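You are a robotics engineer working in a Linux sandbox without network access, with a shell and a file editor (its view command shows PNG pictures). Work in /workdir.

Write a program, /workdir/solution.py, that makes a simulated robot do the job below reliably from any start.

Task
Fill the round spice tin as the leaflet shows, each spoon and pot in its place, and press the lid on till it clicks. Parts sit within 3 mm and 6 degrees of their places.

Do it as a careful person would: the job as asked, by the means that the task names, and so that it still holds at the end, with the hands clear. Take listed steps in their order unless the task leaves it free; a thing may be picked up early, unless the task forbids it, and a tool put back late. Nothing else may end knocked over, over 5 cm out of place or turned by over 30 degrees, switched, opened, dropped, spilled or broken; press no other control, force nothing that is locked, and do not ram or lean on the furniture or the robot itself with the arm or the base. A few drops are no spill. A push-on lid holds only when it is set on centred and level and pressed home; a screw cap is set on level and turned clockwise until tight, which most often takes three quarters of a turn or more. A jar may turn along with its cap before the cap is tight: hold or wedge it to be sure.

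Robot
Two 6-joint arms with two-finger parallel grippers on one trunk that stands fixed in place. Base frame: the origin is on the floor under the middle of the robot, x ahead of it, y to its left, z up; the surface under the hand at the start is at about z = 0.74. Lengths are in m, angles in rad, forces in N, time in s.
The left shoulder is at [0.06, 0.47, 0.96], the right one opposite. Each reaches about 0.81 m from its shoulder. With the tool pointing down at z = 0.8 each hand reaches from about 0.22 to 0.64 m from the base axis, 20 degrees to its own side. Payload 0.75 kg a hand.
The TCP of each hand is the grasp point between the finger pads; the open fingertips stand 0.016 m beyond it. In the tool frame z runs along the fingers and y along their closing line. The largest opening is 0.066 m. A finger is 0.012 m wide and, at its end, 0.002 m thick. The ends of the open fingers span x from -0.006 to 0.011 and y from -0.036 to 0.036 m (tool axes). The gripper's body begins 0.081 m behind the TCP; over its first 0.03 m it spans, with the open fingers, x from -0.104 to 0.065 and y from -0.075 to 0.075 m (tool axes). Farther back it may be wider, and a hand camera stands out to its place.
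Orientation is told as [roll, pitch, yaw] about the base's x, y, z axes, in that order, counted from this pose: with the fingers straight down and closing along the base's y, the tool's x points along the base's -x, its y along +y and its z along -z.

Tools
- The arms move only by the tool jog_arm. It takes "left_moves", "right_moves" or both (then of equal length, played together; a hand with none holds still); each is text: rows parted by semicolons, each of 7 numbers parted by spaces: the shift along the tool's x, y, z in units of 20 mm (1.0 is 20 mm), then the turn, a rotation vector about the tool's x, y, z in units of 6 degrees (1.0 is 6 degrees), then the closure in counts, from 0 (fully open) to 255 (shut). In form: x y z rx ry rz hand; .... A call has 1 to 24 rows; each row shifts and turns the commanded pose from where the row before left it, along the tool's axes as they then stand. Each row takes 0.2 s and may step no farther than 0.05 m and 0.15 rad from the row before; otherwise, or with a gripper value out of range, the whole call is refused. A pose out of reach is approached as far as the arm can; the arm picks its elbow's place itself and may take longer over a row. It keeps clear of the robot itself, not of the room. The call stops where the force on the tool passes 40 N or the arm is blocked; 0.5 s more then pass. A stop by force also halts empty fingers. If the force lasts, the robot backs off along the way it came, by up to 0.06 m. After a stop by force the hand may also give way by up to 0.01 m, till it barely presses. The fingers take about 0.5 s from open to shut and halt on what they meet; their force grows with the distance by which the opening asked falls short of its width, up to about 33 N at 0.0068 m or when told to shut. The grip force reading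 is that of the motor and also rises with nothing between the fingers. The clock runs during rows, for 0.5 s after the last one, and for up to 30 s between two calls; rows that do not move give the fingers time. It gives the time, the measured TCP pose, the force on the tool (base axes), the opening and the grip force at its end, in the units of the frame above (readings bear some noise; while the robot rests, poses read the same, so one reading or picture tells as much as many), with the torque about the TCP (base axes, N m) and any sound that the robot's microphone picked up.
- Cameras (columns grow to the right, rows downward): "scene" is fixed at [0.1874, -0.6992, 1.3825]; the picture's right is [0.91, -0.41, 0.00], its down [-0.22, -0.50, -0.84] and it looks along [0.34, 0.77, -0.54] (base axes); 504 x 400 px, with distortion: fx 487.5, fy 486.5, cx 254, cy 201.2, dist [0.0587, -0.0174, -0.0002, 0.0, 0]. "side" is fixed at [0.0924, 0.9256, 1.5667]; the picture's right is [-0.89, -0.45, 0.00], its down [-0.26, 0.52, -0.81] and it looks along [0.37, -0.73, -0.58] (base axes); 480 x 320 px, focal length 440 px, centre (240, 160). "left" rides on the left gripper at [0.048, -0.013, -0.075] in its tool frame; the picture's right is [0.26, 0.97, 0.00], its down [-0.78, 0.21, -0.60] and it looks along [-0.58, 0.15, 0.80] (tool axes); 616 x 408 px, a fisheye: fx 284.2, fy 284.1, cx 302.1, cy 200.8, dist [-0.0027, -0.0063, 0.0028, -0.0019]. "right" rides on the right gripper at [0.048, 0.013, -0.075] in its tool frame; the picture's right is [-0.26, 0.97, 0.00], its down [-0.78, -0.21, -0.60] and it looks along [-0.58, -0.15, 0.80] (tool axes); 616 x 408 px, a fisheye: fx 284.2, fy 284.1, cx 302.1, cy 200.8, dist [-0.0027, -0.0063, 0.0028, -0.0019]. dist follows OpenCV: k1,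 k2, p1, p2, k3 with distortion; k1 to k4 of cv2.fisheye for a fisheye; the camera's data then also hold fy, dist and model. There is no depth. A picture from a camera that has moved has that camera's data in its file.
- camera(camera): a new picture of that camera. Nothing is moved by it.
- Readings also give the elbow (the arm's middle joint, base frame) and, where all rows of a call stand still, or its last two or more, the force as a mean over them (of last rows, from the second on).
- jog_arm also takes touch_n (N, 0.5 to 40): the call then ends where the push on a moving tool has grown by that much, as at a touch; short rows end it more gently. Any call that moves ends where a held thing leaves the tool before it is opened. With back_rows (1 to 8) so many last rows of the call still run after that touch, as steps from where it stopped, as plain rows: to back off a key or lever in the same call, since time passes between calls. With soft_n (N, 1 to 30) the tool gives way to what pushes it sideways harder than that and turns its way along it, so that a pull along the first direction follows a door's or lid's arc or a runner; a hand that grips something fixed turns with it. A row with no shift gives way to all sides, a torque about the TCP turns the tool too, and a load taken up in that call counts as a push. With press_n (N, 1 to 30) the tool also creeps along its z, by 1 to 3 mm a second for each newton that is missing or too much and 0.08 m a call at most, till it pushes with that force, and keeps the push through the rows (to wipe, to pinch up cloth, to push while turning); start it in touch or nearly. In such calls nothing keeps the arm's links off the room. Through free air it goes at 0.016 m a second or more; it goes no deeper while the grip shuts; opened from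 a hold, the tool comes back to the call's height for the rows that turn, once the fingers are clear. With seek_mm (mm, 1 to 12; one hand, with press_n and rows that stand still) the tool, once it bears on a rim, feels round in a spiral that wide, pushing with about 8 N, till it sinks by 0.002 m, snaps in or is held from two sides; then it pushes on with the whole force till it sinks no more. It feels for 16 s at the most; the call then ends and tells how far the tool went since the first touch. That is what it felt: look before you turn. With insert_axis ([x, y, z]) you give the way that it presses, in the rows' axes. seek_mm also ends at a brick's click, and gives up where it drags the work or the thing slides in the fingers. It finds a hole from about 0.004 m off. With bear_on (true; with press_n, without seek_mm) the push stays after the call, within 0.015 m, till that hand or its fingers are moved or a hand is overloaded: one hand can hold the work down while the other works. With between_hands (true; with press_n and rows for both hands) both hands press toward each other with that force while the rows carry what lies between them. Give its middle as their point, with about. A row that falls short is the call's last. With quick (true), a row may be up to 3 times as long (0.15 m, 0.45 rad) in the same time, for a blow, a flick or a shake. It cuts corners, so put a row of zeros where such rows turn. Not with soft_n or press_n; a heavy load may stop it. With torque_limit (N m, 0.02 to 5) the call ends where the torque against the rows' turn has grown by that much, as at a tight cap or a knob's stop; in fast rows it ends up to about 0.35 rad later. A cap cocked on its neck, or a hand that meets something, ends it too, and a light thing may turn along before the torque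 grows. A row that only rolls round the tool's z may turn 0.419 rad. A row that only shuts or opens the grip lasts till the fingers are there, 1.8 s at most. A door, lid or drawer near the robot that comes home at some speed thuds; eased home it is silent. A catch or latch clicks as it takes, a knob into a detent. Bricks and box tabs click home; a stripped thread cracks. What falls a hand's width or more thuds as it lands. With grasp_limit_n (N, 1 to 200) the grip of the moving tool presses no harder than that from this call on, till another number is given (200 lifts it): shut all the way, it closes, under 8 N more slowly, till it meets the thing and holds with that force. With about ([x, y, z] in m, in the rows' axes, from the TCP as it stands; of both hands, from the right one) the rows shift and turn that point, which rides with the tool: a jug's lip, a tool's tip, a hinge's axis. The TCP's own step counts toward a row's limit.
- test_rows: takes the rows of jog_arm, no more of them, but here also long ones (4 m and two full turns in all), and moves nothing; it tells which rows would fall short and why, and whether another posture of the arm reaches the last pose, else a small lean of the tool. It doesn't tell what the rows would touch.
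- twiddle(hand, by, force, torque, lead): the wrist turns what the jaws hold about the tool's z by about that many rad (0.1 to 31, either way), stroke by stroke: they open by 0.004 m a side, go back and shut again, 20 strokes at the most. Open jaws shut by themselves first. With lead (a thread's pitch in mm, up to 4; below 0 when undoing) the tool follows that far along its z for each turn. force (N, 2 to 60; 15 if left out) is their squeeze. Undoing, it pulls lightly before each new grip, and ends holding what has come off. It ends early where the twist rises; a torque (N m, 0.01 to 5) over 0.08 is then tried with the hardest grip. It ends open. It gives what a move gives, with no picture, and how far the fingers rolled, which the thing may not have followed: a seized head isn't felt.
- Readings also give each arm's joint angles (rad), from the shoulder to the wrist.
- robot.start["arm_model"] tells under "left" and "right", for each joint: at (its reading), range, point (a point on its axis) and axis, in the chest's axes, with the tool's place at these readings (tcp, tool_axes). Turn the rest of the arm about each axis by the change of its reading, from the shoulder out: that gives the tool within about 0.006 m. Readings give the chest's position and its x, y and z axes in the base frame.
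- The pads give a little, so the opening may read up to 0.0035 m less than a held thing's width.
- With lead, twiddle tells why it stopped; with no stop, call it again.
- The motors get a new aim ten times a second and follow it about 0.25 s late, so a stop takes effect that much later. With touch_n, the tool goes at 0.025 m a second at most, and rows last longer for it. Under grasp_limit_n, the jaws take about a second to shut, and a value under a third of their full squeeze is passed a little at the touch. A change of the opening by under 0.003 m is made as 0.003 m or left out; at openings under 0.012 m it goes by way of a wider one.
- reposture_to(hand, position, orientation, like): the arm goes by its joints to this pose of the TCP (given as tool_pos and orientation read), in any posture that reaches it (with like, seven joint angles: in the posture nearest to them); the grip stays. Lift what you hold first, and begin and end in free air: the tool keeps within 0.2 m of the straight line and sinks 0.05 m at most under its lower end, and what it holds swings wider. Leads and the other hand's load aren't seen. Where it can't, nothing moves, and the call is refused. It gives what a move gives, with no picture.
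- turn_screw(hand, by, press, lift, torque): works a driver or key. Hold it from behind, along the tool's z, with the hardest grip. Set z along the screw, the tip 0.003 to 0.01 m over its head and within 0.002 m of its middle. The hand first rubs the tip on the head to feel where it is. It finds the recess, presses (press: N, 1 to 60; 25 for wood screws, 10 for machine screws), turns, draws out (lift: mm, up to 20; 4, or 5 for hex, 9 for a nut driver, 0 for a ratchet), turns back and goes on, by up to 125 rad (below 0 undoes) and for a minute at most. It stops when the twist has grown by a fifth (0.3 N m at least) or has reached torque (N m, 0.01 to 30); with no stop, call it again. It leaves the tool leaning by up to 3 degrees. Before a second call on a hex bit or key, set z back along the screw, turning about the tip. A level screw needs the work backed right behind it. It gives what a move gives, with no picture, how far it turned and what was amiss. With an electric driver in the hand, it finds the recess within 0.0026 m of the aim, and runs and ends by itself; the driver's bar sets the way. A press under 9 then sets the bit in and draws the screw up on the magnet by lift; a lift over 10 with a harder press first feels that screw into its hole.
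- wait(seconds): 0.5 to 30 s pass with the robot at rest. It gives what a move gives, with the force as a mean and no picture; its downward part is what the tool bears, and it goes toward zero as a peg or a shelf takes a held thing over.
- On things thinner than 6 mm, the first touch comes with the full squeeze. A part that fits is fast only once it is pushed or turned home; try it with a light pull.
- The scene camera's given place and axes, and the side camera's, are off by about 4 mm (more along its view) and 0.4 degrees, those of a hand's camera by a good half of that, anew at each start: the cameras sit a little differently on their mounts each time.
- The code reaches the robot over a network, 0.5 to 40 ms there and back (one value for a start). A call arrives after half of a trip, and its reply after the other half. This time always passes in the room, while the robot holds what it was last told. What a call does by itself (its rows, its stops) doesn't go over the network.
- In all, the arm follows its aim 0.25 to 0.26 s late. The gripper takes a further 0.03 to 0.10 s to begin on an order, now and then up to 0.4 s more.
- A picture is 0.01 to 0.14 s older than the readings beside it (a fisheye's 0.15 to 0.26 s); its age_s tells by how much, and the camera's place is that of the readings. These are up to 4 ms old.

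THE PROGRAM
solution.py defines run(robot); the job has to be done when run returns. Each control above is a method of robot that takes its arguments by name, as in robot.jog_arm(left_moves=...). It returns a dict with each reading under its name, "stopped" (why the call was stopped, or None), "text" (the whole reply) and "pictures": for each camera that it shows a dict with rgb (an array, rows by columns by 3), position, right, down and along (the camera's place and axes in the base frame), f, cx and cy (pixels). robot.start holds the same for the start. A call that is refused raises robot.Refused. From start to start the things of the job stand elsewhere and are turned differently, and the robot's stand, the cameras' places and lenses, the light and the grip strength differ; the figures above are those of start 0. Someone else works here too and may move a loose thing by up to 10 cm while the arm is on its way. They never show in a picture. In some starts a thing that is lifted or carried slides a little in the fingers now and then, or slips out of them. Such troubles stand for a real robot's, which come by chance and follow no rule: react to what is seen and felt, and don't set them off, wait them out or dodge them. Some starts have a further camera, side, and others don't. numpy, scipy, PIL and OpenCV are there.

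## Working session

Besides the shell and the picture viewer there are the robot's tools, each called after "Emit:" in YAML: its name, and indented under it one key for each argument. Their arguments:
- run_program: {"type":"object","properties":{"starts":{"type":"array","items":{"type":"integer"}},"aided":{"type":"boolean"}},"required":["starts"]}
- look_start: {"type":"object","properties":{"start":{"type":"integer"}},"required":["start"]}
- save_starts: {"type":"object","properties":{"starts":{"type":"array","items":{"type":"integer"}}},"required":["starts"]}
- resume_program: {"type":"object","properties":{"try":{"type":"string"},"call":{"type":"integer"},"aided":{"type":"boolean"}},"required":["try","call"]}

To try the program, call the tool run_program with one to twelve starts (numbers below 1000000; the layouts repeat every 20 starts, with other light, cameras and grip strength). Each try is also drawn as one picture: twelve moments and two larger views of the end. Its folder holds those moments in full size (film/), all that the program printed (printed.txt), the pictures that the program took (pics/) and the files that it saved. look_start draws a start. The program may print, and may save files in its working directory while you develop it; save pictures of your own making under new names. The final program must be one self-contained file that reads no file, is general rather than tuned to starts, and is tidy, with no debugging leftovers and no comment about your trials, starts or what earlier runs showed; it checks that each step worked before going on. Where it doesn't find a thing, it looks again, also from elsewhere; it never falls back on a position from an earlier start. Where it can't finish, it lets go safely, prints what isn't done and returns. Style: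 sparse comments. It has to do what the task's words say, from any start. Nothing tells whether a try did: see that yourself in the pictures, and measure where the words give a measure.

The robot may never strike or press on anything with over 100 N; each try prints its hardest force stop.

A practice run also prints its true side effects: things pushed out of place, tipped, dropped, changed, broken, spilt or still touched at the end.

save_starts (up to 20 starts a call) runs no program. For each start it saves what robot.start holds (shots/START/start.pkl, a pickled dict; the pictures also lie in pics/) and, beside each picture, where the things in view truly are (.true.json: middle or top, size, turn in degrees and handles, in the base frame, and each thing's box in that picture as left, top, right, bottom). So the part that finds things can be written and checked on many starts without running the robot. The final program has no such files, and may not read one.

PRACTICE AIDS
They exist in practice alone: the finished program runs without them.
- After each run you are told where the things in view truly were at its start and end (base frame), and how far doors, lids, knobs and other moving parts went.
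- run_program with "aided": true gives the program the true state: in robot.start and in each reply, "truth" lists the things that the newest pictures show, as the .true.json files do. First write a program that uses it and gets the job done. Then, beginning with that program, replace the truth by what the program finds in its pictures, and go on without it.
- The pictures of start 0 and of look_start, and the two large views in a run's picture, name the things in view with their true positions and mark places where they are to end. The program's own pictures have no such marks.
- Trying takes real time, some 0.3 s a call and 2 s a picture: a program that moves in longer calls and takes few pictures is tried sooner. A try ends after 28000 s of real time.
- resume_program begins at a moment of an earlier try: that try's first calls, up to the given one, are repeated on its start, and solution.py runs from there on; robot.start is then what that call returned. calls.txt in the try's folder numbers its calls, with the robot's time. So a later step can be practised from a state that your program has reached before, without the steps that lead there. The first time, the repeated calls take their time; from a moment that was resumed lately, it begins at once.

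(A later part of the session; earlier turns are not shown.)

```bash
cd /workdir && ls && wc -l src/*.py && cat mk.sh final.py ed.py && cat src/a_geom.py src/b_arm.py
```

```text
D9.pkl
F26.pkl
__pycache__
an10.py
an11.py
an12.py
an13.py
an14.py
an2.py
an20.py
an21.py
an22.py
an23.py
an24.py
an25.py
an26.py
an27.py
an28.py
an29.py
an3.py
an30.py
an31.py
an32.py
an33.py
an34.py
an35.py
an36.py
an37.py
an38.py
an39.py
an4.py
an40.py
an41.py
an42.py
an43.py
an44.py
an45.py
an46.py
an47.py
an48.py
an49.py
an5.py
an50.py
an51.py
an52.py
an53.py
an54.py
an55.py
an56.py
an57.py
an58.py
an59.py
an6.py
an60.py
an61.py
an62.py
an63.py
an64.py
an65.py
an66.py
an67.py
an68.py
an69.py
an7.py
an70.py
an71.py
an72.py
an73.py
an74.py
an75.py
an76.py
an77.py
an8.py
an9.py
cal.pkl
cal.py
cal2.pkl
cal2.py
cal3.py
cl.py
e1.py
e2.py
e3.py
ed.py
ex1.py
ex10.py
ex2.py
ex3.py
ex4.py
ex5.py
ex6.py
ex7.py
ex8.py
ex9.py
ex_base.py
final.py
fing.py
fit1.pkl
fit1.py
fl.py
geo.py
geom.py
geom2.py
geom3.py
geom4.py
geom5.py
judge.py
kin.py
lab.py
lv.py
mk.sh
pics
pv.py
reach.py
runs
shots
show.py
sl.py
slip.py
solution.py
src
src_bak1
src_bak2
src_bak3
src_bak4
src_bak5
start0
tm.py
truth.py
v
   92 src/a_geom.py
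  253 src/b_arm.py
  266 src/c_view.py
  114 src/d_things.py
   14 src/dev_head.py
  399 src/e_things.py
  205 src/f_plan.py
  553 src/g_job.py
   11 src/y_run.py
    5 src/z_dev.py
 1912 total
cat src/dev_head.py src/[a-z]_*.py "$@" > solution.py; python3 -m py_compile solution.py
import glob,re,py_compile
s=''.join(open(f).read() for f in sorted(glob.glob('/workdir/src/[a-y]_*.py')))
s=re.sub(r'(?m)^ *note\(.*\n','',s)
assert 'note(' not in s.replace('note_tin(','')
open('/workdir/solution.py','w').write(s); py_compile.compile('/workdir/solution.py',doraise=True); print(s.count('\n'),'lines')
def sub(f,a,b):
    f='src/'+f; s=open(f).read(); assert s.count(a)==1,(s.count(a),a); open(f,'w').write(s.replace(a,b))
def between(f,a,b,new):
    f='src/'+f; s=open(f).read(); assert s.count(a)==1,(s.count(a),a); i=s.index(a); j=s.index(b,i+1) if b else len(s); open(f,'w').write(s[:i]+new+s[j:])
import collections
import copy
import functools
import itertools

import cv2
import numpy as np
from scipy.optimize import linear_sum_assignment
from scipy.spatial.distance import cdist

TABLE = 0.74
UP = np.array([0.0, 0.0, 1.0])
DOWNWARD = np.diag([-1.0, 1.0, -1.0])
rad, deg, norm = np.radians, np.degrees, np.linalg.norm


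class Trouble(Exception):
    """A step did not work out."""


# ---------------------------------------------------------------- geometry

def rot(v):
    return cv2.Rodrigues(np.array(v, float))[0]


def rotvec(R):
    return cv2.Rodrigues(np.ascontiguousarray(R))[0].ravel()


def unit(v):
    return v / (norm(v, axis=-1, keepdims=True) + 1e-12)


def wrap(a):
    return (a + np.pi) % (2 * np.pi) - np.pi


def heading(a):
    a = np.asarray(a, float)
    return np.stack([np.cos(a), np.sin(a), np.zeros_like(a)], -1)


def frame(p=(0, 0, 0), R=None):
    T = np.eye(4)
    T[:3, 3] = p
    if R is not None:
        T[:3, :3] = R
    return T


def upright(p, yaw=0.0):
    return frame(p, rot(yaw * UP))


def inv(T):
    return frame(-T[:3, :3].T @ T[:3, 3], T[:3, :3].T)


def apply(T, points):
    return np.asarray(points, float) @ T[:3, :3].T + T[:3, 3]


def shifted(T, d):
    return frame(T[:3, 3] + d, T[:3, :3])


def nudged(T, x):
    """T shifted by x[:3] and turned about its own origin by x[3:], both in world axes."""
    return frame(T[:3, 3] + x[:3], rot(x[3:]) @ T[:3, :3])


def gap(A, B):
    """The nudge that takes A to B."""
    return np.r_[B[:3, 3] - A[:3, 3], rotvec(B[:3, :3] @ A[:3, :3].T)]


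def box(xs, ys, zs):
    return np.stack(np.meshgrid(xs, ys, zs), -1).reshape(-1, 3)


def yaw_of(T):
    return np.arctan2(T[1, 0], T[0, 0])


def lean_of(T):
    return np.arccos(np.clip(T[2, 2], -1, 1))


def hand_pose(p, azimuth, tilt=0.0):
    """Fingers closing level, pointing down and tilted outward toward the azimuth."""
    return frame(p, rot(azimuth * UP) @ rot([0, -tilt, 0]) @ DOWNWARD)


# ---------------------------------------------------------------- one arm

MAX_OPENING, TOE_IN, FINGERTIP = 0.066, rad(6.5), np.array([0.0047, 0, 0.0153])
# A running joint trails its aim by a droop plus or minus its friction, rad; the shoulder's grow with the arm's lever.
DROOP = np.array([0, -22, -5, 0, -1, 0]) * 1e-3
FRICTION = np.array([3, 18, 8, 3, 3.5, 4]) * 1e-3
# Spread of the reading errors: base shift and turn, joint offsets, sag, tool shift and turn.
ERROR_SPREAD = np.r_[[0.008] * 3, [0.012] * 3, [0.04] * 6, [0.01] * 3, [0.002] * 3, [0.005] * 3]


class Arm:
    """Poses are true ones (readings corrected by the error model) unless named 'read'."""

    def __init__(self, robot, name):
        self.robot, self.name = robot, name
        start = robot.start
        model = start["arm_model"][name]
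        points = np.array(model["point"])
        upper = points[3] - points[1]
        self.shoulder = points[1] + start["chest position"]
        self.upper, self.fore = norm(upper), norm(points[5] - points[3])
        self.wrist = norm(model["tcp"] - points[5])
        self.bend = np.arctan2(norm(upper[:2]), upper[2]) - model["at"][1]
        self.sign = np.sign(model["axis"][0][2])
        self.limits = np.delete(model["range"], 2, 0).T
        self.errors = np.zeros(len(ERROR_SPREAD))
        self.trims, self.way = np.zeros((2, 6)), np.ones(6)
        self.closure, self.sounds = 0, ""
        self.take(start)
        self.command = self.read
        self.given_mount = inv(self.read) @ camera_pose(start["pictures"][name])
        self.mount, self.white = self.given_mount, None

    def take(self, reply):
        self.reply = reply
        self.sounds += str(reply.get("heard", ""))
        roll, pitch, yaw = reply[self.name + "_orientation"]
        R = rot([0, 0, yaw]) @ rot([0, pitch, 0]) @ rot([roll, 0, 0]) @ DOWNWARD
        self.read = frame(reply[self.name + "_tool_pos"], R)
        self.q = self.joints_of(self.read)
        self.opening = reply[self.name + "_opening"]

    def links(self, q):
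        """Elbow, wrist centre and tool pose of the ideal arm."""
        s = self.sign
        out = heading(s * q[0])
        a, b = q[1] + self.bend, q[1] + q[2]
        elbow = self.shoulder + self.upper * (np.sin(a) * out + np.cos(a) * UP)
        wrist = elbow + self.fore * (np.sin(b) * out + np.cos(b) * UP)
        R = rot([0, 0, s * q[0]]) @ rot([0, b, 0]) @ rot([0, 0, s * q[3]]) @ rot([0, q[4], 0]) @ rot([0, 0, s * q[5]])
        return elbow, wrist, frame(wrist + self.wrist * R[:, 2], R)

    def joints_of(self, T):
        """Elbow-up joints of the ideal arm; past full stretch the elbow angle runs on below its range."""
        s = self.sign
        d = T[:3, 3] - self.wrist * T[:3, 2] - self.shoulder
        azimuth, reach = np.arctan2(d[1], d[0]), norm(d)
        c = (reach ** 2 - self.upper ** 2 - self.fore ** 2) / (2 * self.upper * self.fore)
        flex = np.arccos(np.clip(c, -1, 1))
        q1 = np.arctan2(norm(d[:2]), d[2]) - self.bend
        q1 -= np.arctan2(self.fore * np.sin(flex), self.upper + self.fore * np.cos(flex))
        M = (rot([0, 0, azimuth]) @ rot([0, q1 + flex + self.bend, 0])).T @ T[:3, :3]
        return np.array([s * azimuth, q1, flex + self.bend - 10 * max(c - 1, 0), s * np.arctan2(M[1, 2], M[0, 2]),
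                         np.arccos(np.clip(M[2, 2], -1, 1)), s * np.arctan2(M[2, 1], -M[2, 0])])

    def joint_errors(self, q, e):
        a, b = np.sin(q[1] + self.bend), np.sin(q[1] + q[2])
        c = np.sin(q[1] + q[2] + q[4])
        return e[6:12] + np.array([0, e[12] * (a + b - 1.5), e[13] * (b - 1), 0, e[14] * c, 0])

    @staticmethod
    def end_errors(e):
        return nudged(np.eye(4), e[:6]), nudged(np.eye(4), e[15:])

    def pose_at(self, q, errors=None):
        e = self.errors if errors is None else errors
        base, tool = self.end_errors(e)
        pivot = frame(self.shoulder)
        return pivot @ base @ inv(pivot) @ self.links(q + self.joint_errors(q, e))[2] @ tool

    def joints_for(self, T):
        base, tool = self.end_errors(self.errors)
        pivot = frame(self.shoulder)
        q = self.joints_of(pivot @ inv(base) @ inv(pivot) @ T @ inv(tool))
        return q - self.joint_errors(q - self.joint_errors(q, self.errors), self.errors)

    @property
    def pose(self):
        return self.pose_at(self.q)

    def slack(self, T):
        """How far (rad) the arm stays from a joint's end, from full stretch, from a straight wrist and from the trunk."""
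        q = self.joints_for(T)
        room = np.minimum(q - self.limits[0], self.limits[1] - q)
        trunk = 5 * (norm(T[:2, 3] - self.wrist * T[:2, 2]) - 0.21)
        return min(room[1] - 0.012, (q[2] - self.bend - 0.36) / 4, (q[4] - 0.12) / 2, 2.2 - abs(q[3]), room[[0, 2, 4, 5]].min() - 0.1, trunk)

    def send(self, aims, **options):
        """Plays the joint aims, a row each."""
        rows = []
        for q in aims:
            q = np.clip(q, self.limits[0] + 0.003, self.limits[1] - 0.003)
            q[2] = max(q[2], self.bend + 0.05)
            step = gap(self.command, self.links(q)[2])
            parts = int(max(norm(step[:3]) / 0.048, norm(step[3:]) / 0.145)) + 1
            for _ in range(parts):
                back = self.command[:3, :3].T
                values = np.r_[back @ step[:3] / 0.02, back @ step[3:] / rad(6)] / parts
                rows.append(" ".join("%.5f" % v for v in values) + " %d" % self.closure)
                self.command = nudged(self.command, step / parts)
        for i in range(0, len(rows), 24):
            self.take(self.robot.jog_arm(**{self.name + "_moves": ";".join(rows[i:i + 24])}, **options))
            if self.reply["stopped"] or "out of reach" in self.reply["text"]:
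                self.command = self.read
                raise Trouble("the %s arm was stopped: %s" % (self.name, self.reply["stopped"] or "out of reach"))

    def lead(self, q):
        lever = np.sin(q[1] + self.bend) + np.sin(q[1] + q[2]) + 0.4 * np.sin(q[1] + q[2] + q[4])
        return (DROOP + self.way * FRICTION) * [1, 0.2 + 0.55 * lever, 1, 1, 1, 1] + np.where(self.way > 0, *self.trims)

    def run_joints(self, path, learn=True, **options):
        """Follows the path, leading each joint by its friction; joints that need not move keep their aim."""
        aim, before, aims = self.joints_of(self.command), self.q, []
        moved = np.zeros(6, bool)
        for after in path:
            moving = np.abs(after - before) > 3e-4
            self.way = np.where(moving, np.sign(after - before), self.way)
            if not aims and len(path) > 2:
                aims.append(np.where(moving, before + self.lead(before), aim))
            aim, before = np.where(moving, after + self.lead(after), aim), np.where(moving, after, before)
            aims.append(aim)
            moved |= moving
        self.send(aims + [aim], **options)
        if learn:
            lesson = 0.5 * moved * np.clip(path[-1] - self.q, -0.012, 0.012)
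            self.trims = np.clip(self.trims + lesson * [self.way > 0, self.way < 0], -0.012, 0.012)

    def move(self, *poses, speed=0.15, learn=True):
        """Straight lines through the poses."""
        path, here = [], self.pose
        for T in poses:
            if self.slack(T) < -0.03:
                raise Trouble("a pose is out of the %s arm's reach" % self.name)
            step = gap(here, T)
            turn = np.abs(self.joints_for(T) - self.joints_for(here)).max()
            n = int(max(norm(step[:3]) / (0.2 * speed), norm(step[3:]) / (0.8 * speed), turn / 0.12)) + 1
            path += [self.joints_for(nudged(here, step * s)) for s in easing(n + (n > 2))]
            here = T
        self.run_joints(np.array(path), learn)

    def swing(self, *poses):
        """By the joints through the poses, for the way through free air; the shoulder makes up for any sag on the way."""
        corners = np.array([self.q] + [self.joints_for(T) for T in poses])
        rows = np.cumsum(np.r_[0, (np.abs(np.diff(corners, axis=0)) / [0.05, 0.035, 0.07, 0.12, 0.12, 0.12]).max(1) + 0.5])
        steps = rows[-1] * easing(int(rows[-1]) + 2)
        path = np.array([np.interp(steps, rows, joint) for joint in corners.T]).T
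        for q, height in zip(path, np.interp(steps, rows, [self.pose_at(q)[2, 3] for q in corners])):
            p = self.pose_at(q)[:3, 3]
            q[1] -= max(height - p[2], 0) / norm(p[:2] - self.shoulder[:2])
        self.run_joints(path)

    def slopes(self, q, at):
        """How a frame that rides with the tool moves with each joint."""
        here = self.pose_at(q) @ at
        return np.array([gap(here, self.pose_at(q + d) @ at) for d in np.eye(6) * 1e-4]).T * 1e4

    def settle(self, T, point, within, height, turn):
        """Brings a point that rides with the tool to where it lies at pose T, with as few joints as will do."""
        at = frame(point)
        for ease in 1.13 ** np.arange(-2, 10).clip(0):
            scale = ease * np.array([within, within, height, turn, turn, turn])
            miss = gap(self.pose @ at, T @ at) / scale
            if max(norm(miss[:2]), abs(miss[2]), norm(miss[3:])) < 1:
                return
            J = self.slopes(self.q, at) / scale[:, None]
            for free in ([3], [4], [3, 4], [3, 4, 5], [0, 3, 4, 5], [1, 3, 4, 5], [2, 3, 4, 5], [0, 2, 3, 4, 5], list(range(6))):
                step = np.zeros(6)
                step[free] = np.linalg.lstsq(J[:, free], miss, rcond=None)[0]
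                left = J @ step - miss
                if max(norm(left[:2]) / 0.6, abs(left[2]) / 0.85, norm(left[3:]) / 0.85) < 1:
                    break
            self.run_joints([self.q + step])
        raise Trouble("the %s arm did not come to its place" % self.name)

    def slide(self, rise, point, speed=0.04, learn=True):
        """Takes the point straight up or down. Base and elbow stay stuck in their friction, which keeps the line true."""
        at, free, scale = frame(point), [1, 3, 4, 5], np.array([1, 1, 1, 60, 60, 60])
        path, start = [self.q], self.pose @ at
        for share in easing(int(abs(rise) / (0.2 * speed)) + 3):
            q = path[-1].copy()
            miss = gap(self.pose_at(q) @ at, shifted(start, share * rise * UP)) / scale
            q[free] += np.linalg.lstsq(self.slopes(q, at)[:, free] / scale[:, None], miss, rcond=None)[0]
            path.append(q)
        self.run_joints(np.array(path[1:]), learn)

    def grip(self, opening, rows=2, **options):
        self.closure = closure_for(opening)
        self.send([self.joints_of(self.command)] * rows, **options)
        return self.opening

    def press(self, until, most=34):
        """Pushes straight down, step by step, till that holds or the force is reached."""
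        for _ in range(25):
            if until() or self.reply[self.name + "_force"][2] > most:
                break
            self.send([self.joints_of(shifted(self.command, -0.003 * UP))] * 2)

    def anchor(self, T):
        """A move through free air that also tells where the commanded pose stands."""
        R = T[:3, :3] @ DOWNWARD
        angles = [np.arctan2(R[2, 1], R[2, 2]), -np.arcsin(R[2, 0]), np.arctan2(R[1, 0], R[0, 0])]
        like = np.insert(self.joints_of(T), 2, 0)
        self.take(self.robot.reposture_to(hand=self.name, position=T[:3, 3].tolist(),
                                          orientation=[float(a) for a in angles], like=like.tolist()))
        self.command = T

    def raised(self, T, z):
        """T lifted to this height at least, and drawn in so that the arm stretches no further."""
        elbow = min(self.joints_for(T)[2], self.bend + 0.7) - 0.001
        T, inward = shifted(T, max(z - T[2, 3], 0) * UP), -heading(self.bearing(T[:3, 3]))
        ways = (shifted(T, d * inward) for d in np.arange(0, 0.1, 0.002))
        return next((U for U in ways if self.slack(U) > 0 and self.joints_for(U)[2] > elbow), T)

    def viewpoint(self, point, azimuth, tilt, distance, bearing=rad(18)):
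        """The pose that shows the point at this distance, the bearing ahead of the fingers' line."""
        T = hand_pose(np.zeros(3), azimuth, tilt)
        sight = self.mount[:3, 3] * [1, 0, 1] + distance * np.array([-np.sin(bearing), 0, np.cos(bearing)])
        return shifted(T, point - apply(T, sight))

    def bearing(self, point):
        return np.arctan2(point[1] - self.shoulder[1], point[0] - self.shoulder[0])

    def look(self):
        self.take(self.robot.wait(seconds=0.5))
        picture = self.robot.camera(camera=self.name)["pictures"][self.name]
        q = self.joints_of(camera_pose(picture) @ inv(self.given_mount))
        return View(picture, self.pose_at(q), self.mount, self.opening, q, self.white)


def closure_for(opening):
    return int(round(255 * np.clip(1 - opening / MAX_OPENING, 0, 1)))


def easing(n):
    s = np.arange(1, n + 1) / n
    return 0.5 * s + 0.5 * np.sin(s * np.pi / 2)


def camera_pose(picture):
    u, _, v = np.linalg.svd(np.array([picture["right"], picture["down"], picture["along"]], float).T)
    return frame(picture["position"], u @ v)
```

```bash
cd /workdir && cat src/c_view.py src/d_things.py
```

```text
# ---------------------------------------------------------------- pictures

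# A finger's outline as the camera sees it, from its inner face: outer edge, the two tip corners, inner edge.
FINGER_OUTLINE = np.array([[12.8, 11.4, -4.7], [9.7, 0.25, 15.3], [-0.4, 0.05, 15.3], [-9.3, 2.5, -9.7]]) * 1e-3
FINGER_ROOT = np.array([[22, 3, -30], [22, 27, -22], [-30, 6, -68], [22, 40, -68], [22, 3, -68]]) * 1e-3


class View:
    """A fisheye picture of a hand camera with the true pose that it was taken from."""

    def __init__(self, picture, tool, mount, opening, q, white):
        self.rgb = picture["rgb"]
        self.soft = cv2.GaussianBlur(self.rgb.astype(np.float32), (0, 0), 0.7)
        self.focal = np.array([picture["f"], picture["fy"]])
        self.centre = np.array([picture["cx"], picture["cy"]])
        self.dist = np.r_[np.array(picture["dist"])[::-1], 1.0]
        self.tool, self.mount, self.opening, self.q = tool, mount, opening, q
        self.screens, self.hues, self.white = [], {}, white
        self.free = np.zeros(self.rgb.shape[:2], np.uint8)
        self.free[4:-4, 4:-4] = 1
        self.free &= cv2.circle(np.zeros_like(self.free), tuple(int(c) for c in self.centre), 300, 1, -1)
        self.free = np.dstack([self.free] + [self.beside_finger(side) for side in (1, -1)])

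    def beside_finger(self, side):
        corners = (np.vstack([FINGER_OUTLINE, FINGER_ROOT]) + [0, self.opening / 2, 0]) * [1, side, 1]
        cloud = np.linspace(corners[:, None], corners[None], 6).reshape(-1, 3)
        hull = cv2.convexHull(self.project(apply(self.tool, cloud)).round().astype(np.int32))
        return cv2.polylines(cv2.fillConvexPoly(np.ones(self.rgb.shape[:2], np.uint8), hull, 0), [hull], True, 0, 7)

    @property
    def pose(self):
        return self.tool @ self.mount

    @property
    def eye(self):
        return self.pose[:3, 3]

    def project(self, points):
        c = apply(inv(self.pose), points)
        r = np.hypot(c[..., 0], c[..., 1]) + 1e-12
        angle = np.minimum(np.arctan2(r, c[..., 2]), 1.4)
        return self.centre + self.focal * c[..., :2] * (angle * np.polyval(self.dist, angle ** 2) / r)[..., None]

    def rays(self, pixels):
        xy = (np.asarray(pixels, float) - self.centre) / self.focal
        r = angle = norm(xy, axis=-1, keepdims=True)
        for _ in range(4):
            angle = r / np.polyval(self.dist, angle ** 2)
        return np.concatenate([unit(xy) * np.sin(angle), np.cos(angle)], -1) @ self.pose[:3, :3].T

    def on_plane(self, pixels, z):
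        d = self.rays(pixels)
        return self.eye + d * ((z - self.eye[2]) / d[..., 2:])

    def sample(self, pixels, image=None, how=cv2.INTER_LINEAR):
        image = self.soft if image is None else image
        flat = pixels.reshape(-1, pixels.shape[-2], 2).astype(np.float32)
        return cv2.remap(image, flat, None, how).reshape(pixels.shape[:-1] + image.shape[2:])

    def sees(self, points):
        """Which points are in the picture and not behind a finger or a screen (an upright cylinder)."""
        free = self.sample(self.project(points), self.free, cv2.INTER_NEAREST) > 0
        across, seen = (points - self.tool[:3, 3]) @ self.tool[:3, 1], free[..., 0]
        for layer, side in ((1, 1), (2, -1)):
            seen = seen & (free[..., layer] | (np.maximum(side * across, side * self.mount[1, 3]) < self.opening / 2 + 0.002))
        d = self.eye - points
        for foot, radius, height in self.screens:
            share = ((foot[:2] - points[..., :2]) * d[..., :2]).sum(-1) / ((d[..., :2] ** 2).sum(-1) + 1e-12)
            low, high = ((foot[2] + z - points[..., 2]) / np.maximum(d[..., 2], 1e-6) for z in (0, height))
            closest = points + d * np.clip(share, low.clip(0, 1), high.clip(0, 1))[..., None]
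            seen &= (high < 0.03) | (norm(closest[..., :2] - foot[:2], axis=-1) > radius)
        return seen

    def plan(self, T, half, step):
        """The picture laid onto the xy plane of frame T: colours and the mask of what is seen."""
        points = grid(T, half, step)
        return self.sample(self.project(points)), self.sees(points)

    def trace(self, points, along, response, reach):
        """Seeks each model point's edge across its line: the normals, offsets (px) and strengths."""
        at = self.project(points)
        tangent = unit(self.project(points + 1e-4 * along) - at)
        normal = np.c_[-tangent[:, 1], tangent[:, 0]]
        steps = np.arange(-2 * int(reach + 2), 2 * int(reach + 2) + 1) / 2
        score = response(self.sample(at[:, None] + steps[:, None] * normal[:, None]))
        steps = steps[4:-4]
        best = (score * (1 - 0.3 * (steps / reach) ** 2)).argmax(1).clip(1, len(steps) - 2)
        a, b, c = (score[np.arange(len(at)), best + i] for i in (-1, 0, 1))
        offset = steps[best] + 0.25 * np.clip((c - a) / np.maximum(2 * b - a - c, 1e-6), -1, 1)
        return normal, offset, b * (b >= np.maximum(a, c))


def grid(T, half, step):
    s = step * np.arange(-round(half / step), round(half / step) + 1)
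    return apply(T, np.stack(np.meshgrid(s, s, [0.0], indexing="ij"), -1)[:, :, 0])


# Responses to colour profiles across an edge, sampled each half pixel; over 1 counts as an edge.
def shade(rgb):
    return np.log(rgb.mean(-1) + 12)


def brass(rgb):
    return (rgb[..., :2].min(-1) - rgb[..., 2]) / (rgb[..., :2].mean(-1) + 15)


def disc(size):
    return cv2.getStructuringElement(cv2.MORPH_ELLIPSE, (size, size))


def small_brass(rgb, size):
    return cv2.morphologyEx(brass(rgb).clip(0).astype(np.float32), cv2.MORPH_TOPHAT, disc(size))


def rise(p):
    return p[:, 6:-2] - p[:, 2:-6]


def brighter(profile):
    return rise(shade(profile)) / 0.15


def ridge(profile):
    p = shade(profile)
    return (p[:, 4:-4] - (p[:, 8:] + p[:, :-8]) / 2) / 0.035


def any_edge(profile):
    return norm(rise(np.log(profile + 12)), axis=-1) / 0.11


def leaves_brass(profile):
    tint = brass(profile)
    fades = np.clip((tint[:, :-8] - tint[:, 8:] - 0.04) / 0.06, 0, 1)
    return fades * norm(rise(profile), axis=-1) / (profile.mean((1, 2))[:, None] + 12) / 0.1


def dark_line(profile):
    return -ridge(profile)


def segment(a, b, n):
    a, b = np.array(a, float), np.array(b, float)
    return a + (b - a) * (np.arange(n)[:, None] + 0.5) / n, np.tile(unit(b - a), (n, 1))


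def circle(centre, radius, n=48):
    """Points and tangents; seen from above, profiles cross it outward."""
    a = np.arange(n) * 2 * np.pi / n
    return centre + np.reshape(radius, (-1, 1)) * heading(a), heading(a + np.pi / 2)


def arc(eye, radius, z, near, n=48):
    """The part of a circle about z that lies on the eye's side of the cylinder, or the other part."""
    points, along = circle(z * UP, radius, n)
    keep = (points[:, :2] @ eye[:2] > radius ** 2) == near
    return points[keep], along[keep]


def flanks(eye, radius, z):
    """The two side edges of a body that is round about z."""
    radius, z = (np.tile(v, 2) for v in np.broadcast_arrays(radius, z))
    side = np.repeat([1, -1], len(z) // 2)
    angle = np.arctan2(eye[1], eye[0]) + side * np.arccos(np.clip(radius / norm(eye[:2]), 0, 1))
    return radius[:, None] * heading(angle) + z[:, None] * UP, side[:, None] * UP


def shell(eye, centre, axes, n=40):
    """The outline of the +y half of an ellipsoid."""
    e = (eye - centre) / axes
    u = unit(np.cross(UP, e))
    v = np.cross(unit(e), u)
    a = np.arange(n)[:, None] * 2 * np.pi / n
    back = e / (e @ e) + np.sqrt(max(1 - 1 / (e @ e), 0)) * (u * np.cos(a) + v * np.sin(a))
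    rim = np.c_[np.cos(a), 0 * a, np.sign(-e[1]) * np.sin(a)]
    keep = np.r_[back[:, 1] > 0, (rim @ e > 1) == (e[1] > 0)]
    along = np.vstack([v * np.cos(a) - u * np.sin(a), np.roll(rim, -1, 0) - np.roll(rim, 1, 0)])
    return centre + axes * np.vstack([back, rim])[keep], unit(axes * along[keep])


class Fit:
    """Pulls a thing's outline onto the edges in the views.

    outline(eye) gives (points, tangents, response) lists in the thing's own frame. spread tells how far the pose
    may shift along the axes and turn about them at the pivot. share is the part of the visible outline that was met.
    """

    def __init__(self, views, outline, pose, spread, reaches=(8, 5, 3, 2), pivot=(0, 0, 0), axes=np.eye(3), masked=True):
        self.pose, self.pivot, self.masked = pose, frame(pivot), masked
        both = np.kron(np.eye(2), axes)
        prior = both @ np.diag(1 / np.square(spread)) @ both.T
        for reach in reaches:
            rows = np.vstack([self.measure(view, *part, reach)
                              for view in views for part in outline(apply(inv(self.pose), view.eye))])
            J, offset, strong = rows[:, :6], rows[:, 6], rows[:, 7] > 1
            step, so_far = np.zeros(6), gap(pose @ self.pivot, self.pose @ self.pivot)
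            for scale in np.geomspace(reach, max(reach / 4, 0.6), 6):
                w = strong / (1 + ((offset - J @ step) / scale) ** 2) ** 2
                self.weight = J.T @ (w[:, None] * J)
                step = np.linalg.solve(self.weight + prior, J.T @ (w * offset) - prior @ so_far)
            self.pose = nudged(self.pose @ self.pivot, step) @ inv(self.pivot)
            self.count = int((strong & (np.abs(offset - J @ step) < 0.9)).sum())
            self.seen, self.share = len(rows), self.count / max(len(rows), 1)
            self.merit = ((strong * np.exp(-2 * (offset - J @ step) ** 2)).sum() - 0.3 * so_far @ prior @ so_far) / max(len(rows), 1)

    def measure(self, view, points, along, response, reach):
        points, along = apply(self.pose, points), along @ self.pose[:3, :3].T
        if self.masked and len(points):
            seen = view.sees(points)
            points, along = points[seen], along[seen]
        if not len(points):
            return np.zeros((0, 8))
        normal, offset, strength = view.trace(points, along, response, reach)
        slope = ((view.project(points[:, None] + 1e-5 * np.eye(3)) - view.project(points)[:, None]) * normal[:, None]).sum(-1) * 1e5
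        return np.c_[slope, np.cross(points - (self.pose @ self.pivot)[:3, 3], slope), offset, strength]


def edge_field(colour, faint):
    """Twice the angle of each pixel's slope (from down toward right) as a complex number, of size 1 on a clear edge."""
    slope = np.gradient(colour, axis=0) + 1j * np.gradient(colour, axis=1)
    return (slope ** 2).mean(-1) / ((np.abs(slope) ** 2).mean(-1) + faint ** 2)


def sweep(views, outline, poses, spot, shifts):
    """The dozen poses near the spot, each at its best shift, whose outlines meet the most edges."""
    total, count = np.zeros((len(poses), len(shifts))), np.full((len(poses), 1), 30)
    for view in views:
        field = edge_field(np.log(view.soft + 12), 0.025)
        maps = [(field * np.exp(2j * np.pi * k / 8)).real.clip(0).astype(np.float32) for k in range(8)]
        maps = np.array([cv2.GaussianBlur(cv2.dilate(m, np.ones((3, 3), np.uint8)), (0, 0), 0.8) for m in maps])
        steps = (view.project(spot + shifts) - view.project(spot)).round().astype(int) @ [1, maps.shape[2]]
        for i, T in enumerate(poses):
            parts = outline(T)(apply(inv(T), view.eye))
            points, along = (np.vstack([part[k] for part in parts]) for k in (0, 1))
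            seen = view.sees(apply(T, points))
            at, ahead = (view.project(apply(T, p[seen])) for p in (points, points + 1e-4 * along))
            way = np.round(np.arctan2(*(ahead - at).T[::-1]) * 8 / np.pi).astype(int) % 8
            index = np.ravel_multi_index((way, *at.round().astype(int).T[::-1]), maps.shape, "clip")
            total[i] += maps.take(index[:, None] + steps, mode="clip").sum(0)
            count[i] += len(at)
    return [shifted(poses[i], shifts[total[i].argmax()]) for i in np.argsort(-(total / count).max(1))[:12]]


def nearest(views, point):
    """The views, first those that show the point's surroundings from nearby."""
    return sorted(views, key=lambda view: norm(view.eye - point) - view.sees(circle(point, 0.02, 12)[0]).mean())


def roundness(rgb, seen, radius, width=1.0):
    """For each spot of a plan, how well the edges around it follow a circle of this radius (px): 1 at most."""
    field = edge_field(cv2.GaussianBlur(np.log(rgb + 12), (0, 0), 0.6), 0.015) * seen
    s = np.arange(-int(radius + 2 * width), int(radius + 2 * width) + 1)
    spot = s[:, None] + 1j * s
    band = np.exp(-0.5 * ((np.abs(spot) - radius) / width) ** 2)
    mask = band / band.sum() * np.exp(2j * np.angle(spot))
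    total = lambda image, kernel: cv2.filter2D(image.astype(np.float32), -1, kernel, borderType=cv2.BORDER_CONSTANT)
    return (total(field.real, mask.real) + total(field.imag, mask.imag)) / np.maximum(total(seen, band / band.sum()), 0.7)


def peaks(score, apart, count):
    """Indices of the highest maxima of a map."""
    top = score >= cv2.dilate(score, np.ones((2 * apart + 1,) * 2, np.uint8))
    spots = np.argwhere(top & (score > 0))
    return [tuple(s) for s in spots[np.argsort(-score[tuple(spots.T)])][:count]]


# ---------------------------------------------------------------- the tin (frame on the table under its middle)

TIN_RADIUS, TIN_HEIGHT, FLOOR = 0.1, 0.041, 0.003
RING_PITCH, RING_RADIUS, RING_HEIGHT = 0.0646, 0.0276, 0.0146
RINGS = np.vstack([np.zeros(3), RING_PITCH * heading(rad(60) * np.arange(6))])
CAP_RADIUS, WINDOW_RADIUS, CAP_HEIGHT, KNOB_HEIGHT = 0.0253, 0.022, 0.0538, 0.064
SOCKETS, SOCKET_HEIGHT, REST_HEIGHT = 0.0783 * heading(rad([-90, -30])), 0.022, 0.026


def over_wall(points, eye):
    """Which points in the tin are seen over its wall."""
    crossing = points + (eye - points) * ((TIN_HEIGHT - points[:, 2:]) / (eye[2] - points[:, 2:]))
    return norm(crossing[:, :2], axis=1) < TIN_RADIUS - 0.003


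def tin_outline(eye, filled=()):
    points, along = (np.vstack(part) for part in zip(*(circle(ring + RING_HEIGHT * UP, RING_RADIUS, 36) for ring in RINGS)))
    seen = over_wall(points, eye) & ~np.isin(np.arange(len(points)) // 36, filled)
    rim = circle(TIN_HEIGHT * UP, TIN_RADIUS, 120)[0]
    near = rim[:, :2] @ eye[:2] > TIN_RADIUS ** 2
    return [(points[seen], along[seen], ridge), (*circle(TIN_HEIGHT * UP, TIN_RADIUS - 0.0015 * near, 120), any_edge)]


def socket_outline(eye):
    edges = []
    for socket in SOCKETS:
        for (points, along), response in ((arc(eye - socket, 0.0076, 0.021, False, 32), leaves_brass), (circle(0.0205 * UP, 0.0044, 16), brighter)):
            seen = over_wall(points + socket, eye)
            edges.append((points[seen] + socket, along[seen], response))
    return edges


def socket_tints(view, tin):
    """How much brass shows in each of the six gaps between the rings, from the first socket's on."""
    patch = np.vstack([circle(np.zeros(3), r, 12)[0] for r in (0.003, 0.006)])
    tints = np.full(6, np.nan)
    for k in range(6):
        points = apply(upright(np.zeros(3), rad(60) * k), SOCKETS[0] + SOCKET_HEIGHT * UP + patch)
        if over_wall(points, apply(inv(tin), view.eye)).all() and view.sees(apply(tin, points)).all():
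            tints[k] = brass(view.sample(view.project(apply(tin, points)))).mean()
    return tints


def floor_colour(view, tin):
    points = apply(tin, np.vstack([circle(ring + FLOOR * UP, 0.015, 12)[0] for ring in RINGS]))
    return np.median(view.sample(view.project(points))[view.sees(points)], 0)


def sixth_turn(T, k):
    return T @ upright(np.zeros(3), rad(60) * k)


def turned_like(T, other):
    return sixth_turn(T, round(wrap(yaw_of(other) - yaw_of(T)) / rad(60)))


def tin_spots(view, middle, half, yaw=0.0, filled=()):
    """Likely poses of the tin within a twelfth of a turn of this yaw; the filled rings show as pots' caps."""
    step, level = 0.0015, frame(np.r_[middle[:2], TABLE])
    rings, caps = (roundness(*view.plan(shifted(level, z * UP), half, step), radius / step, 1.5)
                   for z, radius in ((RING_HEIGHT, RING_RADIUS), (FLOOR + CAP_HEIGHT, CAP_RADIUS)))
    yaws = yaw + rad(np.arange(-30, 30, 3))
    scores = [sum(np.roll(caps if k in filled else rings, (-ring[:2] / step).round().astype(int), (0, 1))
                  for k, ring in enumerate(apply(upright(np.zeros(3), yaw), RINGS))) for yaw in yaws]
    best, turn, points = np.max(scores, 0), yaws[np.argmax(scores, 0)], grid(level, half, step)
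    return [upright(points[s], turn[s]) for s in peaks(best, 10, 4)]


def find_tin(view, middle, half=0.3):
    """The empty tin, as it lies from this view."""
    fits = [Fit([view], tin_outline, T, [0.02] * 3 + [0.1] * 3, (8, 6, 4, 3, 2, 2)) for T in tin_spots(view, middle, half)]
    return max((f for f in fits if f.share > 0.55 and f.count > 130), key=lambda f: f.share, default=None)


# ---------------------------------------------------------------- calibration

def fit_mount(views):
    """The camera's place on the hand, from the open fingers, which stay dark while the background changes."""
    view = copy.copy(views[0])
    view.tool, view.soft = np.eye(4), np.max([v.soft for v in views], 0)
    outline = []
    for side in (1, -1):
        corners = (FINGER_OUTLINE + [0, view.opening / 2, 0]) * [1, side, 1]
        for a, b in zip(corners, corners[1:]):
            points, along = segment(a + 0.12 * (b - a), b + 0.12 * (a - b), 12)
            outline.append((points, side * along, brighter))
    fit = Fit([view], lambda eye: outline, np.eye(4), [0.003] * 3 + [0.004] * 3, (20, 14, 8, 4, 2), masked=False)
    if fit.share < 0.6:
        raise Trouble("the fingers were not seen")
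    return inv(fit.pose) @ view.mount


def fit_errors(arms, sights, tin):
    """The arms' reading errors and the tin's pose from sights: (arm, view, the tin's fit)."""
    n = len(ERROR_SPREAD)
    noise = np.array([np.hypot([0.0005] * 3 + [0.002] * 3, np.diag(np.linalg.inv(fit.weight)) ** 0.5) for _, _, fit in sights])

    def misses(x):
        goal = nudged(tin, np.r_[x[-3:-1], 0, 0, 0, x[-1]])
        errors = {arm: x[n * i:n * i + n] for i, arm in enumerate(arms)}
        return np.array([gap(goal, arm.pose_at(view.q, errors[arm]) @ inv(view.tool) @ fit.pose) for arm, view, fit in sights]) / noise

    spread = np.r_[np.tile(ERROR_SPREAD, len(arms)), 0.1, 0.1, 0.5]
    x = np.r_[np.concatenate([arm.errors for arm in arms]), 0, 0, 0]
    J = np.array([(misses(x + d) - misses(x)).ravel() for d in np.diag(spread) * 1e-3]).T * 1e3
    for scale in (100, 10, 3, 2, 2):
        r = misses(x).ravel()
        w = 1 / (1 + (r / scale) ** 2)
        x = x - spread * np.linalg.solve(J.T @ (w[:, None] * J) + np.eye(len(x)), J.T @ (w * r) + x / spread)
    for i, arm in enumerate(arms):
        arm.errors = x[n * i:n * i + n]
    return nudged(tin, np.r_[x[-3:-1], 0, 0, 0, x[-1]]), misses(x)
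```

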